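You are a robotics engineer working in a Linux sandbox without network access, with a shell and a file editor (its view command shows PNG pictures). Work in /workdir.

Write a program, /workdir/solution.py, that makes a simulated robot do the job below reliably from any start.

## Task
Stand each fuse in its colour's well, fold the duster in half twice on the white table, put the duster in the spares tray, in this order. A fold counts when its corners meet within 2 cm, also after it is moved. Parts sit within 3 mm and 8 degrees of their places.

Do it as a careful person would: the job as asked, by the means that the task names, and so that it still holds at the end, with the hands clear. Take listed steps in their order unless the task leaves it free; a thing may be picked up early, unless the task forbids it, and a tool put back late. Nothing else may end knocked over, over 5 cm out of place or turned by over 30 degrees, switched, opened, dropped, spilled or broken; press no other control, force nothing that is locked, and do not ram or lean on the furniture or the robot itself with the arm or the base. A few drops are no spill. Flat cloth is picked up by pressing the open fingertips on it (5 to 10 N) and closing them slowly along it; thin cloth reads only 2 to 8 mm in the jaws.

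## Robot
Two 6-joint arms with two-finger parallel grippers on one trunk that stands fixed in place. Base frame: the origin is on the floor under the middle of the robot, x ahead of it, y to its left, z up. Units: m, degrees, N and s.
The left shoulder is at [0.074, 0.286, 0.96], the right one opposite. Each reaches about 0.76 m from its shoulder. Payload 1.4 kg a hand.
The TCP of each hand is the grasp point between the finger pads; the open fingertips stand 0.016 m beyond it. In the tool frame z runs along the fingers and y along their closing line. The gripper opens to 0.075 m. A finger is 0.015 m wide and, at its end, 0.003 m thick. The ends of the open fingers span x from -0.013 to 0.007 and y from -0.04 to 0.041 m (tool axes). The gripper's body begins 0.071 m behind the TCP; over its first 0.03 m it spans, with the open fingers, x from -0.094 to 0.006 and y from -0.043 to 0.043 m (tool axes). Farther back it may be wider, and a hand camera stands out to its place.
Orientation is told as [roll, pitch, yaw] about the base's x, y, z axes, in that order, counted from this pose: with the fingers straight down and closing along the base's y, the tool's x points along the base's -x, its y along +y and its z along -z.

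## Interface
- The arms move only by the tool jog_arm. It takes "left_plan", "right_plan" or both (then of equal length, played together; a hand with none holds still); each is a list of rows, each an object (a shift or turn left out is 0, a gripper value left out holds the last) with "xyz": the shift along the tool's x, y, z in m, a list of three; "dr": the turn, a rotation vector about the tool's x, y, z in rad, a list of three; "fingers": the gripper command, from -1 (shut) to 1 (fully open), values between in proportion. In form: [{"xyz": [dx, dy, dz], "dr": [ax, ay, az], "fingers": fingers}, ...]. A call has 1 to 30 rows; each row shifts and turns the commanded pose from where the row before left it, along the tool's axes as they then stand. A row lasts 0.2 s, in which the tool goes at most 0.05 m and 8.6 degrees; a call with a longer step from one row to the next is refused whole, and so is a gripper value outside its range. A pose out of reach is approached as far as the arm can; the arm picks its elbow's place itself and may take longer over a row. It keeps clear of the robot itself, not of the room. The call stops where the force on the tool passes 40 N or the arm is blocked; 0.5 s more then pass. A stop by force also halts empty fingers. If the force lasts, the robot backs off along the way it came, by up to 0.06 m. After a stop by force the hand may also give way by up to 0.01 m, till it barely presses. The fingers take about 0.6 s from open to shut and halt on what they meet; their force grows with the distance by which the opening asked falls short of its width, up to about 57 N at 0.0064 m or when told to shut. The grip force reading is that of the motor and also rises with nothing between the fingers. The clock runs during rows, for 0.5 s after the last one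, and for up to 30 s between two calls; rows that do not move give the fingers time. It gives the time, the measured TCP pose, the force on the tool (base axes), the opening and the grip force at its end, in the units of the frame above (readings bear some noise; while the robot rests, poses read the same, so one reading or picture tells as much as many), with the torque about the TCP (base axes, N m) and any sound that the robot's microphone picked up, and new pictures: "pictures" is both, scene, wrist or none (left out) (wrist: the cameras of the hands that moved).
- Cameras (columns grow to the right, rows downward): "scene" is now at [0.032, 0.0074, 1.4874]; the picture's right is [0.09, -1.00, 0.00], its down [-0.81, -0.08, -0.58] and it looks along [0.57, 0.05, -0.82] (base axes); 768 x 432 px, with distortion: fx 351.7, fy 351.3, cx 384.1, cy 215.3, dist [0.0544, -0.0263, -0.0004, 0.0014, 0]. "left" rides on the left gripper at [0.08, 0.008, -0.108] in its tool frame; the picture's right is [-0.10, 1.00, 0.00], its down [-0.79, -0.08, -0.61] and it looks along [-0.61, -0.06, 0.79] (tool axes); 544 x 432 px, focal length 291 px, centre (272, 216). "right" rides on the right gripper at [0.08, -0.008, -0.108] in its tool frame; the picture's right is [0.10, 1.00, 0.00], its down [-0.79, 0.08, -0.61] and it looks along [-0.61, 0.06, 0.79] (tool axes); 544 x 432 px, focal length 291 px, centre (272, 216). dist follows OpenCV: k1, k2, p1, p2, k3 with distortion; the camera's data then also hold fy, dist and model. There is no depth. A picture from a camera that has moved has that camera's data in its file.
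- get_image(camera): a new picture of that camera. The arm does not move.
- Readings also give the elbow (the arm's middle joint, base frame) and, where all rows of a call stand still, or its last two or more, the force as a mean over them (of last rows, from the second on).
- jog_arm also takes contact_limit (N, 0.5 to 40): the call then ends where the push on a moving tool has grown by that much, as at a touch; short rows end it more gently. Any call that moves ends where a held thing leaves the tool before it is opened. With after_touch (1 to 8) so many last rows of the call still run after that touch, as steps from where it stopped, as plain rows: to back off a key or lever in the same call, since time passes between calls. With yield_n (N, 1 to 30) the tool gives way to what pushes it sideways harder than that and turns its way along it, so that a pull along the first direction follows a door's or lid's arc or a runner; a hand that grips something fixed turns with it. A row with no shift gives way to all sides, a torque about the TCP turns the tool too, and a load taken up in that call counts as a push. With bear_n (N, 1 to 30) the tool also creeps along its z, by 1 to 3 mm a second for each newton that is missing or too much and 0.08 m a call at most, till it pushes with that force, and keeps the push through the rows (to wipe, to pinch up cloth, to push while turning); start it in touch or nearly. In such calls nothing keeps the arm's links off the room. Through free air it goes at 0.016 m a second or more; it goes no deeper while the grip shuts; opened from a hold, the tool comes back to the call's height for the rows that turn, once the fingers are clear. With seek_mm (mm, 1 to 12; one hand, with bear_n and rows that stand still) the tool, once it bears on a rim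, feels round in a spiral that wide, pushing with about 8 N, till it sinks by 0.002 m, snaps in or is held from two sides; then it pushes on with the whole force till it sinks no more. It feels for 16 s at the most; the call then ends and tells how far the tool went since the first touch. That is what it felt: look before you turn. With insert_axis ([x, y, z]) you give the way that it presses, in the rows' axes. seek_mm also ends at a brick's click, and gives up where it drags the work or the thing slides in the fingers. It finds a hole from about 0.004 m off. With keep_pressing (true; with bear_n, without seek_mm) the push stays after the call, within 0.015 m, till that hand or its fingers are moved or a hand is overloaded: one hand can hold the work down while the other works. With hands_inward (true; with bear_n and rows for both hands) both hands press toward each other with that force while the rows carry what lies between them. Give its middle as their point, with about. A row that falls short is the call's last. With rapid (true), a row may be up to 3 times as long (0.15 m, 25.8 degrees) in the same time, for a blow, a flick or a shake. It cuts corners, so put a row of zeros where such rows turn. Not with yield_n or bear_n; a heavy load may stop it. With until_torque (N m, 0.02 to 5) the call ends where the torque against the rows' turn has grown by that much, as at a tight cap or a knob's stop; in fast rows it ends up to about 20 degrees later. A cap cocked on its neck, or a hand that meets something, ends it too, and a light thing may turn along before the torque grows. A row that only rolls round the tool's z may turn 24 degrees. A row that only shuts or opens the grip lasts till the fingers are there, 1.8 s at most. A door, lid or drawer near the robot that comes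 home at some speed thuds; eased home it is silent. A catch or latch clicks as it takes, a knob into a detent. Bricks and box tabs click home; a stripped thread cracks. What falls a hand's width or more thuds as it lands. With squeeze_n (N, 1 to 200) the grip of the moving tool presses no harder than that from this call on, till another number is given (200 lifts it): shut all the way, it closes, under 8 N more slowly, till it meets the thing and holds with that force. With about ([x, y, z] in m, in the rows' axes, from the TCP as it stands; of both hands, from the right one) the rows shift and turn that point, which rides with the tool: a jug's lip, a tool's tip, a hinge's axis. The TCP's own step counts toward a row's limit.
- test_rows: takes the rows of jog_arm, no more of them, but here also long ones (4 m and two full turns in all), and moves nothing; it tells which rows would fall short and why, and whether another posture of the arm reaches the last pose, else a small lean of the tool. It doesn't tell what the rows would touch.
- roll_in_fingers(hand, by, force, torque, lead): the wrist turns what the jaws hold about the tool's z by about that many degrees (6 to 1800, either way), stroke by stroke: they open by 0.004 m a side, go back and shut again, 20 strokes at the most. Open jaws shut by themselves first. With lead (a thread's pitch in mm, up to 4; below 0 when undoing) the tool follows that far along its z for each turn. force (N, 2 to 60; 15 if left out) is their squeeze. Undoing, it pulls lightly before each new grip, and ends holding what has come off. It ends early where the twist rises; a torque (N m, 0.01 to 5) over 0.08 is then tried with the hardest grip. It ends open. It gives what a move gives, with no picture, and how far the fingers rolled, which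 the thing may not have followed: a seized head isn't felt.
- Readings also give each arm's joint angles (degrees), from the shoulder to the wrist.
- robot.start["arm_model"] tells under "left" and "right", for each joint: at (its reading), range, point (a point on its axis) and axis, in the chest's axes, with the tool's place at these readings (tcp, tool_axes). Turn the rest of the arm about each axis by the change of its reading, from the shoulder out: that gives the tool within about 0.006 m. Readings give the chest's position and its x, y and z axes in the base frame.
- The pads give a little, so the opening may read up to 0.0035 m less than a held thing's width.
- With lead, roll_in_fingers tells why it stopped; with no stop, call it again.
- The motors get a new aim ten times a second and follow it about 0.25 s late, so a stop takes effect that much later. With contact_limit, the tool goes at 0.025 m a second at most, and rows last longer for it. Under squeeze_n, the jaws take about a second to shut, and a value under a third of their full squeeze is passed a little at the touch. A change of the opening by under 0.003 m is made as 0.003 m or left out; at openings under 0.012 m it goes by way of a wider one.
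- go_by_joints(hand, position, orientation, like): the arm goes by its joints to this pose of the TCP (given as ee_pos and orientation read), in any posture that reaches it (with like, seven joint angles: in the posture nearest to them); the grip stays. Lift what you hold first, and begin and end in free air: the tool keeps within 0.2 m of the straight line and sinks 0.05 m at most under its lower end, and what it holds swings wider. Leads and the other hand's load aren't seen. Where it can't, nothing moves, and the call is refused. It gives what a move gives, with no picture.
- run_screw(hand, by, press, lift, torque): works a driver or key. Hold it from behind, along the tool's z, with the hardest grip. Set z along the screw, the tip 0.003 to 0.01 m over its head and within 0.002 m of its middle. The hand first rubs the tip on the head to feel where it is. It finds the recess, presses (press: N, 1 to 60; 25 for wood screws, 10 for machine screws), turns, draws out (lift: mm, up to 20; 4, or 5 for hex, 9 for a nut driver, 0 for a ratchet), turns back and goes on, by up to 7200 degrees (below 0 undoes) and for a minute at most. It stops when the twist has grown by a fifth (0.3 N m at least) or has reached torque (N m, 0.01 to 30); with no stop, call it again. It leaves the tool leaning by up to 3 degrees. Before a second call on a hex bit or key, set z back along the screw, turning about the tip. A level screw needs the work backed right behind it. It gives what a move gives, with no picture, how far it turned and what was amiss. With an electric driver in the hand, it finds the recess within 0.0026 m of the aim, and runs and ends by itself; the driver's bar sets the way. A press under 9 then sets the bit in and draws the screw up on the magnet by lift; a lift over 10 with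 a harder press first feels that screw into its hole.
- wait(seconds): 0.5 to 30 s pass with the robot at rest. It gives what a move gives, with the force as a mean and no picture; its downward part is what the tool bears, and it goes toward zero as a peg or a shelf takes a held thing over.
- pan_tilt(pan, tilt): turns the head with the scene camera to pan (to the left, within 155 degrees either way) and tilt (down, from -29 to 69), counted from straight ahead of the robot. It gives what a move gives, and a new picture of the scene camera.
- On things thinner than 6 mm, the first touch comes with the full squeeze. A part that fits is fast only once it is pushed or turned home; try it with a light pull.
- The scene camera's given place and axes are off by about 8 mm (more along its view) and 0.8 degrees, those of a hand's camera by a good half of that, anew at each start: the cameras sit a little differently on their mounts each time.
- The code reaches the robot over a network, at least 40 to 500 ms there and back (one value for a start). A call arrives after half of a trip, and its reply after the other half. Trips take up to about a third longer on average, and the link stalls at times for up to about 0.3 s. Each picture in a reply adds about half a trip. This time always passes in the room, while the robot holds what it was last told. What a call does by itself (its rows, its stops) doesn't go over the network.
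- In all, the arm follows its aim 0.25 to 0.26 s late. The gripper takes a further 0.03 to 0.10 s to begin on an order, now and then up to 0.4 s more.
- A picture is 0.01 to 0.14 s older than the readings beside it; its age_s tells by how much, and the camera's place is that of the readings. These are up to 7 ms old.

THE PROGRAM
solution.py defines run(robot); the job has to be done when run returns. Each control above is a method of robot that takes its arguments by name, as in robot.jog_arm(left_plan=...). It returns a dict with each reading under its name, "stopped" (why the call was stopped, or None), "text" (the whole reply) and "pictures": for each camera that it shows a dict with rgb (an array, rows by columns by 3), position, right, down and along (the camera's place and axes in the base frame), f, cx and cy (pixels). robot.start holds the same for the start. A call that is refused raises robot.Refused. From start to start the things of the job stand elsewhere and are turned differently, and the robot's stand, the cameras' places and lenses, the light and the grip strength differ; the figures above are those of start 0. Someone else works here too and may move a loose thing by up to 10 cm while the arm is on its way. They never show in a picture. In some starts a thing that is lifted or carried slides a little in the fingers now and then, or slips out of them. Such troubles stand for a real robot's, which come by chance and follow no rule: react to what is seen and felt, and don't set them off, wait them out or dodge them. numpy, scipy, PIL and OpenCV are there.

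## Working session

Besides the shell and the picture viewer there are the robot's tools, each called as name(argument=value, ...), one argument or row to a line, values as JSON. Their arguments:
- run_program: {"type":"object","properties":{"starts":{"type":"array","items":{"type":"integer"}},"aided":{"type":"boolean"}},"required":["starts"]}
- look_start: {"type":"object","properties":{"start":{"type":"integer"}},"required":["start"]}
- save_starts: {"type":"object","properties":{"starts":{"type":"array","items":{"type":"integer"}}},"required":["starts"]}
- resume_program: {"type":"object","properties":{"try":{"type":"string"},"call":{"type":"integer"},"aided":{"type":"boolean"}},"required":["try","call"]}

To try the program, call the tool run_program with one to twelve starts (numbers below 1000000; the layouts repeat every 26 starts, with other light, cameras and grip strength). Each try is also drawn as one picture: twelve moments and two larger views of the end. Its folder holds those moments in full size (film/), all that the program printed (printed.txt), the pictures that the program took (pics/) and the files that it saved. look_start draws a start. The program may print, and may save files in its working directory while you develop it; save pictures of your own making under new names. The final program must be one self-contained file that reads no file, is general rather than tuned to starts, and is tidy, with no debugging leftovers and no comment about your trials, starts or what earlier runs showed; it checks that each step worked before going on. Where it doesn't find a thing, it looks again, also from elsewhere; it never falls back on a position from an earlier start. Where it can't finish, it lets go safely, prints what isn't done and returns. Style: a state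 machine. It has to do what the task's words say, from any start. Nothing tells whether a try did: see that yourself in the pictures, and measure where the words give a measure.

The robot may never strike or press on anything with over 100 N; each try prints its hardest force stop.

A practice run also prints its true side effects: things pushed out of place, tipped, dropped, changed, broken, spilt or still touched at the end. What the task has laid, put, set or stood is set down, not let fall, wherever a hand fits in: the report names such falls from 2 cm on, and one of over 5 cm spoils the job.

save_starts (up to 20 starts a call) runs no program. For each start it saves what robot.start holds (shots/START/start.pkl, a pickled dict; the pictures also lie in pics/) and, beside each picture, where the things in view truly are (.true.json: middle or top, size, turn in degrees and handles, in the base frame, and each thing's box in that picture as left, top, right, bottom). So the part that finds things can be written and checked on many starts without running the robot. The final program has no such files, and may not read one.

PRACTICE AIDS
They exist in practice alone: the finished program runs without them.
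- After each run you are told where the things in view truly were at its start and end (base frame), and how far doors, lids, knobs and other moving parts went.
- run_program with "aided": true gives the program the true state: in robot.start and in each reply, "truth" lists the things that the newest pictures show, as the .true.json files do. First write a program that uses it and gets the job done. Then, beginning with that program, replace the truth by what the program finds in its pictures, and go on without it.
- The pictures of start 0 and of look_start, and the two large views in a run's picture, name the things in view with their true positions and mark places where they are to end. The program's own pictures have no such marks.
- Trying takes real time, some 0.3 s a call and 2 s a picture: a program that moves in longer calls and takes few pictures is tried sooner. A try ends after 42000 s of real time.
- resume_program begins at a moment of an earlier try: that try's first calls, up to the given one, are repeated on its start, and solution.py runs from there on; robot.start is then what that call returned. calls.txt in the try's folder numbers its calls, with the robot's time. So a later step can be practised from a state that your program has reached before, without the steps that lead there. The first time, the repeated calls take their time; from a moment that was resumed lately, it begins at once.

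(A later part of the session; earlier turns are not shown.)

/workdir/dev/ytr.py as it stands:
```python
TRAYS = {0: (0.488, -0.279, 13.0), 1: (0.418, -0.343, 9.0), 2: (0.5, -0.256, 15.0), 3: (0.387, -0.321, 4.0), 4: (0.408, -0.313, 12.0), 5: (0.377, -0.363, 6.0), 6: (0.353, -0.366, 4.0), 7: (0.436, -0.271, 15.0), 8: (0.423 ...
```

```bash
cd /workdir; for r in runs/032* runs/033*; do ls -l --time-style=full-iso $r/solution.py $r/states.txt $r/log.pkl | cut -c30-; grep -h "RESULT\|held\|MISS\|corner \[\|closed\|Error\|out of reach" $r/trace.txt | cut -c1-140; done
```

```text
85 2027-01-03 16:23:21.622960027 +0000 runs/032_start26/log.pkl
70 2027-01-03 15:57:16.107718681 +0000 runs/032_start26/solution.py
65 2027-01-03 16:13:51.703614573 +0000 runs/032_start26/states.txt
  corner [0.2886 0.3074 0.7307] 138.1 0.9282 moved [-9.3 -2 0]
   closed (left, [299.7 293.3 7], w, 0, Fz, 19, tilt, -3.7)
MISSED
   corner [-3 0 -2]
   closed (left, [296.9 296 6.5], w, 2, Fz, 14.4, tilt, -3)
   held [-4 0 -5]
   RESULT {} [26 3 8]
   closed (left, [451.4 165.2 3.1], w, 2.7, Fz, 7.6, tilt, 3.8)
   held [23 -2 13]
   RESULT {tilt: 40, z: 0.025, wide: 0.03, sweep: 0.04, rise: 0.03} [52 17 4]
   closed (left, [278.4 289.3 7], w, 1.7, Fz, 18.4, tilt, -3.7)
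   held [-4 6 -1]
   RESULT {z: 0.012, wide: 0.02, sweep: 0.06} [12 8 9]
   closed (left, [438.1 172.3 3.3], w, 2, Fz, 9.1, tilt, 3.9)
   held [23 -7 13]
  #248 ! left hand out of reach, approached as far as the arm can: row 5 (row 5: the arm would meet the robot's body; short by 0.008 m and 0
   RESULT {tilt: 40, z: 0.014, wide: 0.016, sweep: 0.06} [51 -1 -2]
   closed (left, [278.4 302.2 7.6], w, 0, Fz, 21.6, tilt, -3.7)
MISSED
   corner [-7 4 -2]
   closed (left, [280.9 304.8 7.1], w, 1.7, Fz, 18.5, tilt, -3.6)
   held [-4 0 -5]
   RESULT {opening: 0.036} [19 3 17]
   closed (left, [459.7 155.2 2.8], w, 1.7, Fz, 7.2, tilt, 4.4)
   held [15 -13 4]
   RESULT {opening: 0.036, tilt: 40, z: 0.02, wide: 0.02, sweep: 0.05, rise: 0.01} [55 8 4]
06 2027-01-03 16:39:58.571521054 +0000 runs/033_start34/log.pkl
70 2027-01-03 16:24:09.341235298 +0000 runs/033_start34/solution.py
21 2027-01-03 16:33:08.528155093 +0000 runs/033_start34/states.txt
  corner [0.2794 0.3832 0.7394] 135.1 0.8921 moved [-8.4 -3.7 0]
   closed (left, [286.8 373.4 1.6], w, 0, Fz, 8.3, tilt, -3.6)
MISSED
   corner [-4 0 -1]
   closed (left, [282.9 367.9 1], w, 2.2, Fz, 10.1, tilt, -2.8)
   held [1 4 -0]
   RESULT {opening: 0.036, z: 0.012, wide: 0.02, sweep: 0.05} [26 7 9]
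   closed (left, [448.1 216.5 0], w, 1.8, Fz, 7.2, tilt, 3.8)
   held [-2 -12 12]
   RESULT {opening: 0.036, z: 0.03, wide: 0.06} [33 7 4]
   closed (left, [276.1 372 1.4], w, 1.8, Fz, 10.4, tilt, -3.1)
   held [-1 9 18]
   RESULT {z: 0.035, wide: 0.07} [24 -9 0]
   closed (left, [430.7 213.8 0.6], w, 0, Fz, 6.5, tilt, 3.6)
MISSED
   corner [1 -5 0]
   closed (left, [424.5 214.6 0.2], w, 1.8, Fz, 9.4, tilt, 3.3)
   held [-1 -6 -2]
   RESULT {opening: 0.028, z: 0.015} [31 -11 0]
   closed (left, [279.9 381.7 1.5], w, 1.8, Fz, 9, tilt, -3)
   held [0 -6 20]
   RESULT {z: 0.02, wide: 0.04, sweep: 0.05} [30 -5 5]
   closed (left, [430.2 229.6 0.4], w, 1.8, Fz, 5.6, tilt, 3.6)
   held [14 -18 13]
  #206 ! left hand out of reach, approached as far as the arm can: row 4 (row 4: the arm would meet the robot's body; short by 0.007 m and 0
   RESULT {opening: 0.06, tilt: 40, z: 0.02, wide: 0.02, sweep: 0.06} [46 2 -1]
```

```bash
cd /workdir; python - <<'E'
import glob,cv2,re,numpy as np
rows=[]
for r in ('032_start26','033_start34'):
    L=open(f'/workdir/runs/{r}/trace.txt').read().split('\n'); held=[];res=[]; last=None
    for l in L:
        m=re.search(r'#(\d+) pic left',l)
        if m: last=int(m.group(1))
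        if 'held [' in l: held.append(last)
        if 'RESULT' in l: res.append(last)
    for seq in (held,res):
        row=[]
        for k in seq:
            im=cv2.resize(cv2.imread(f'/workdir/runs/{r}/p{k:03d}l.png')[0:330,110:440],(270,270),interpolation=cv2.INTER_AREA); cv2.putText(im,f'{r[:3]}:{k}',(2,12),0,0.45,(0,0,255),1); row.append(im)
        rows.append(np.hstack(row))
cv2.imwrite('/tmp/a.png',np.vstack(rows))
E
```

```text
(no output)
```

View /tmp/a.png

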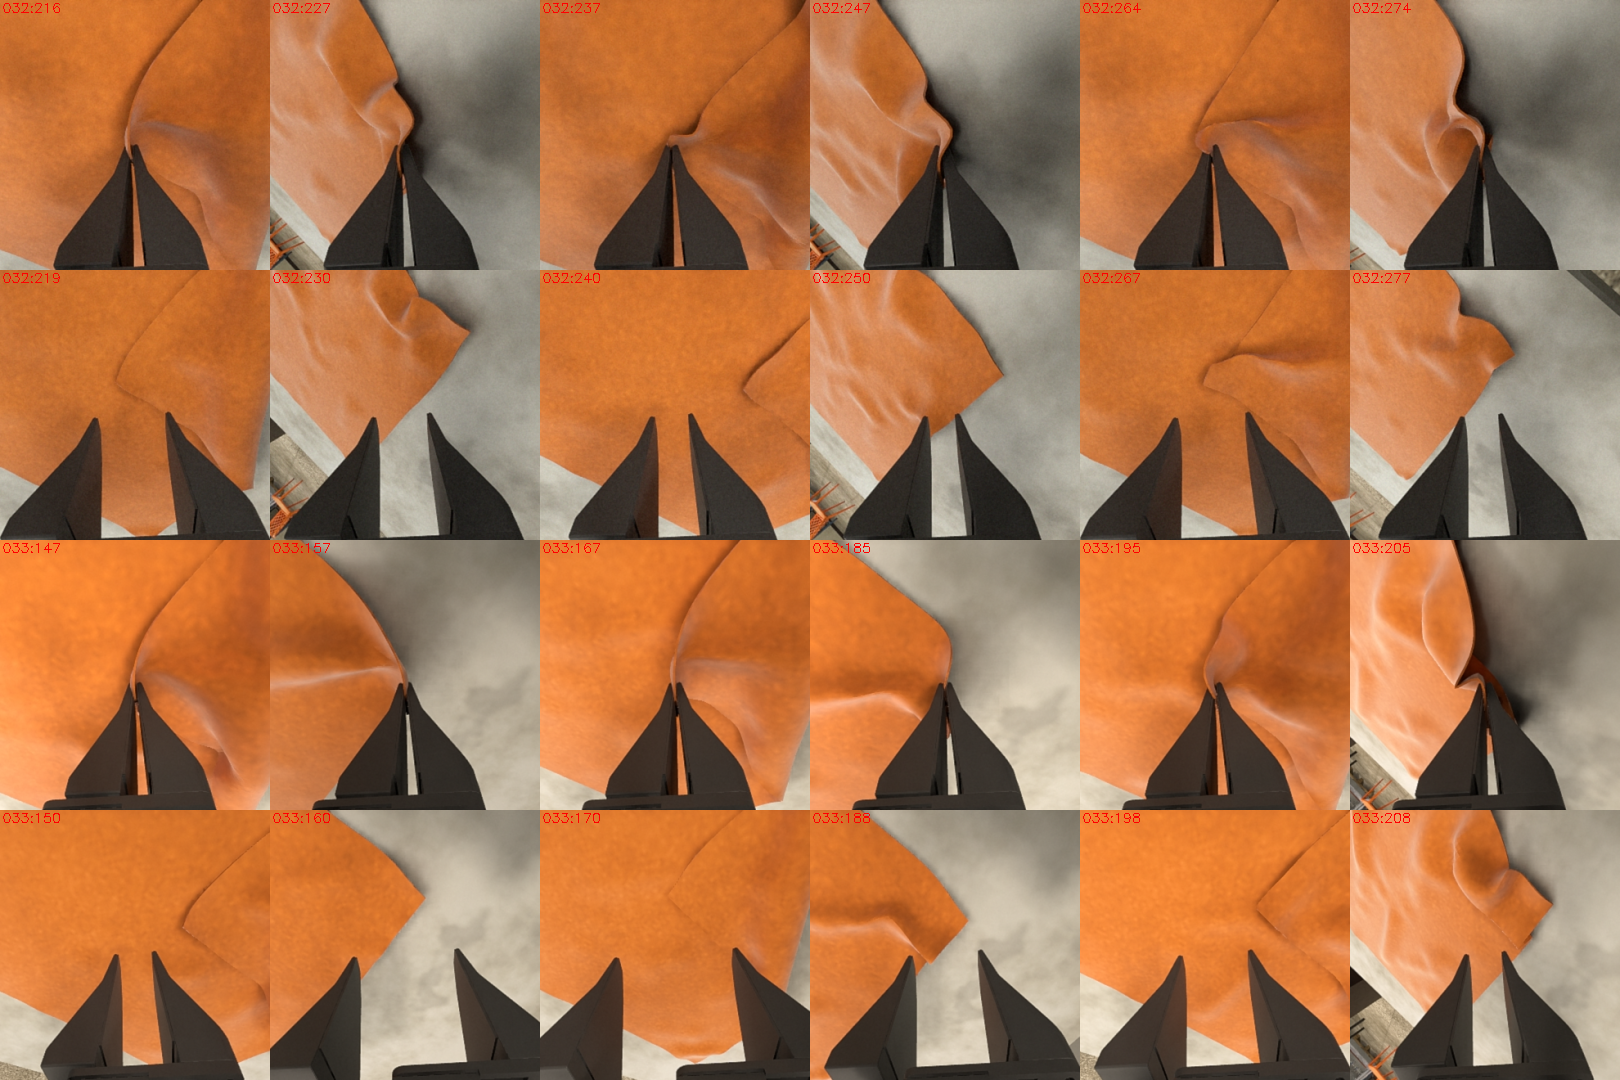

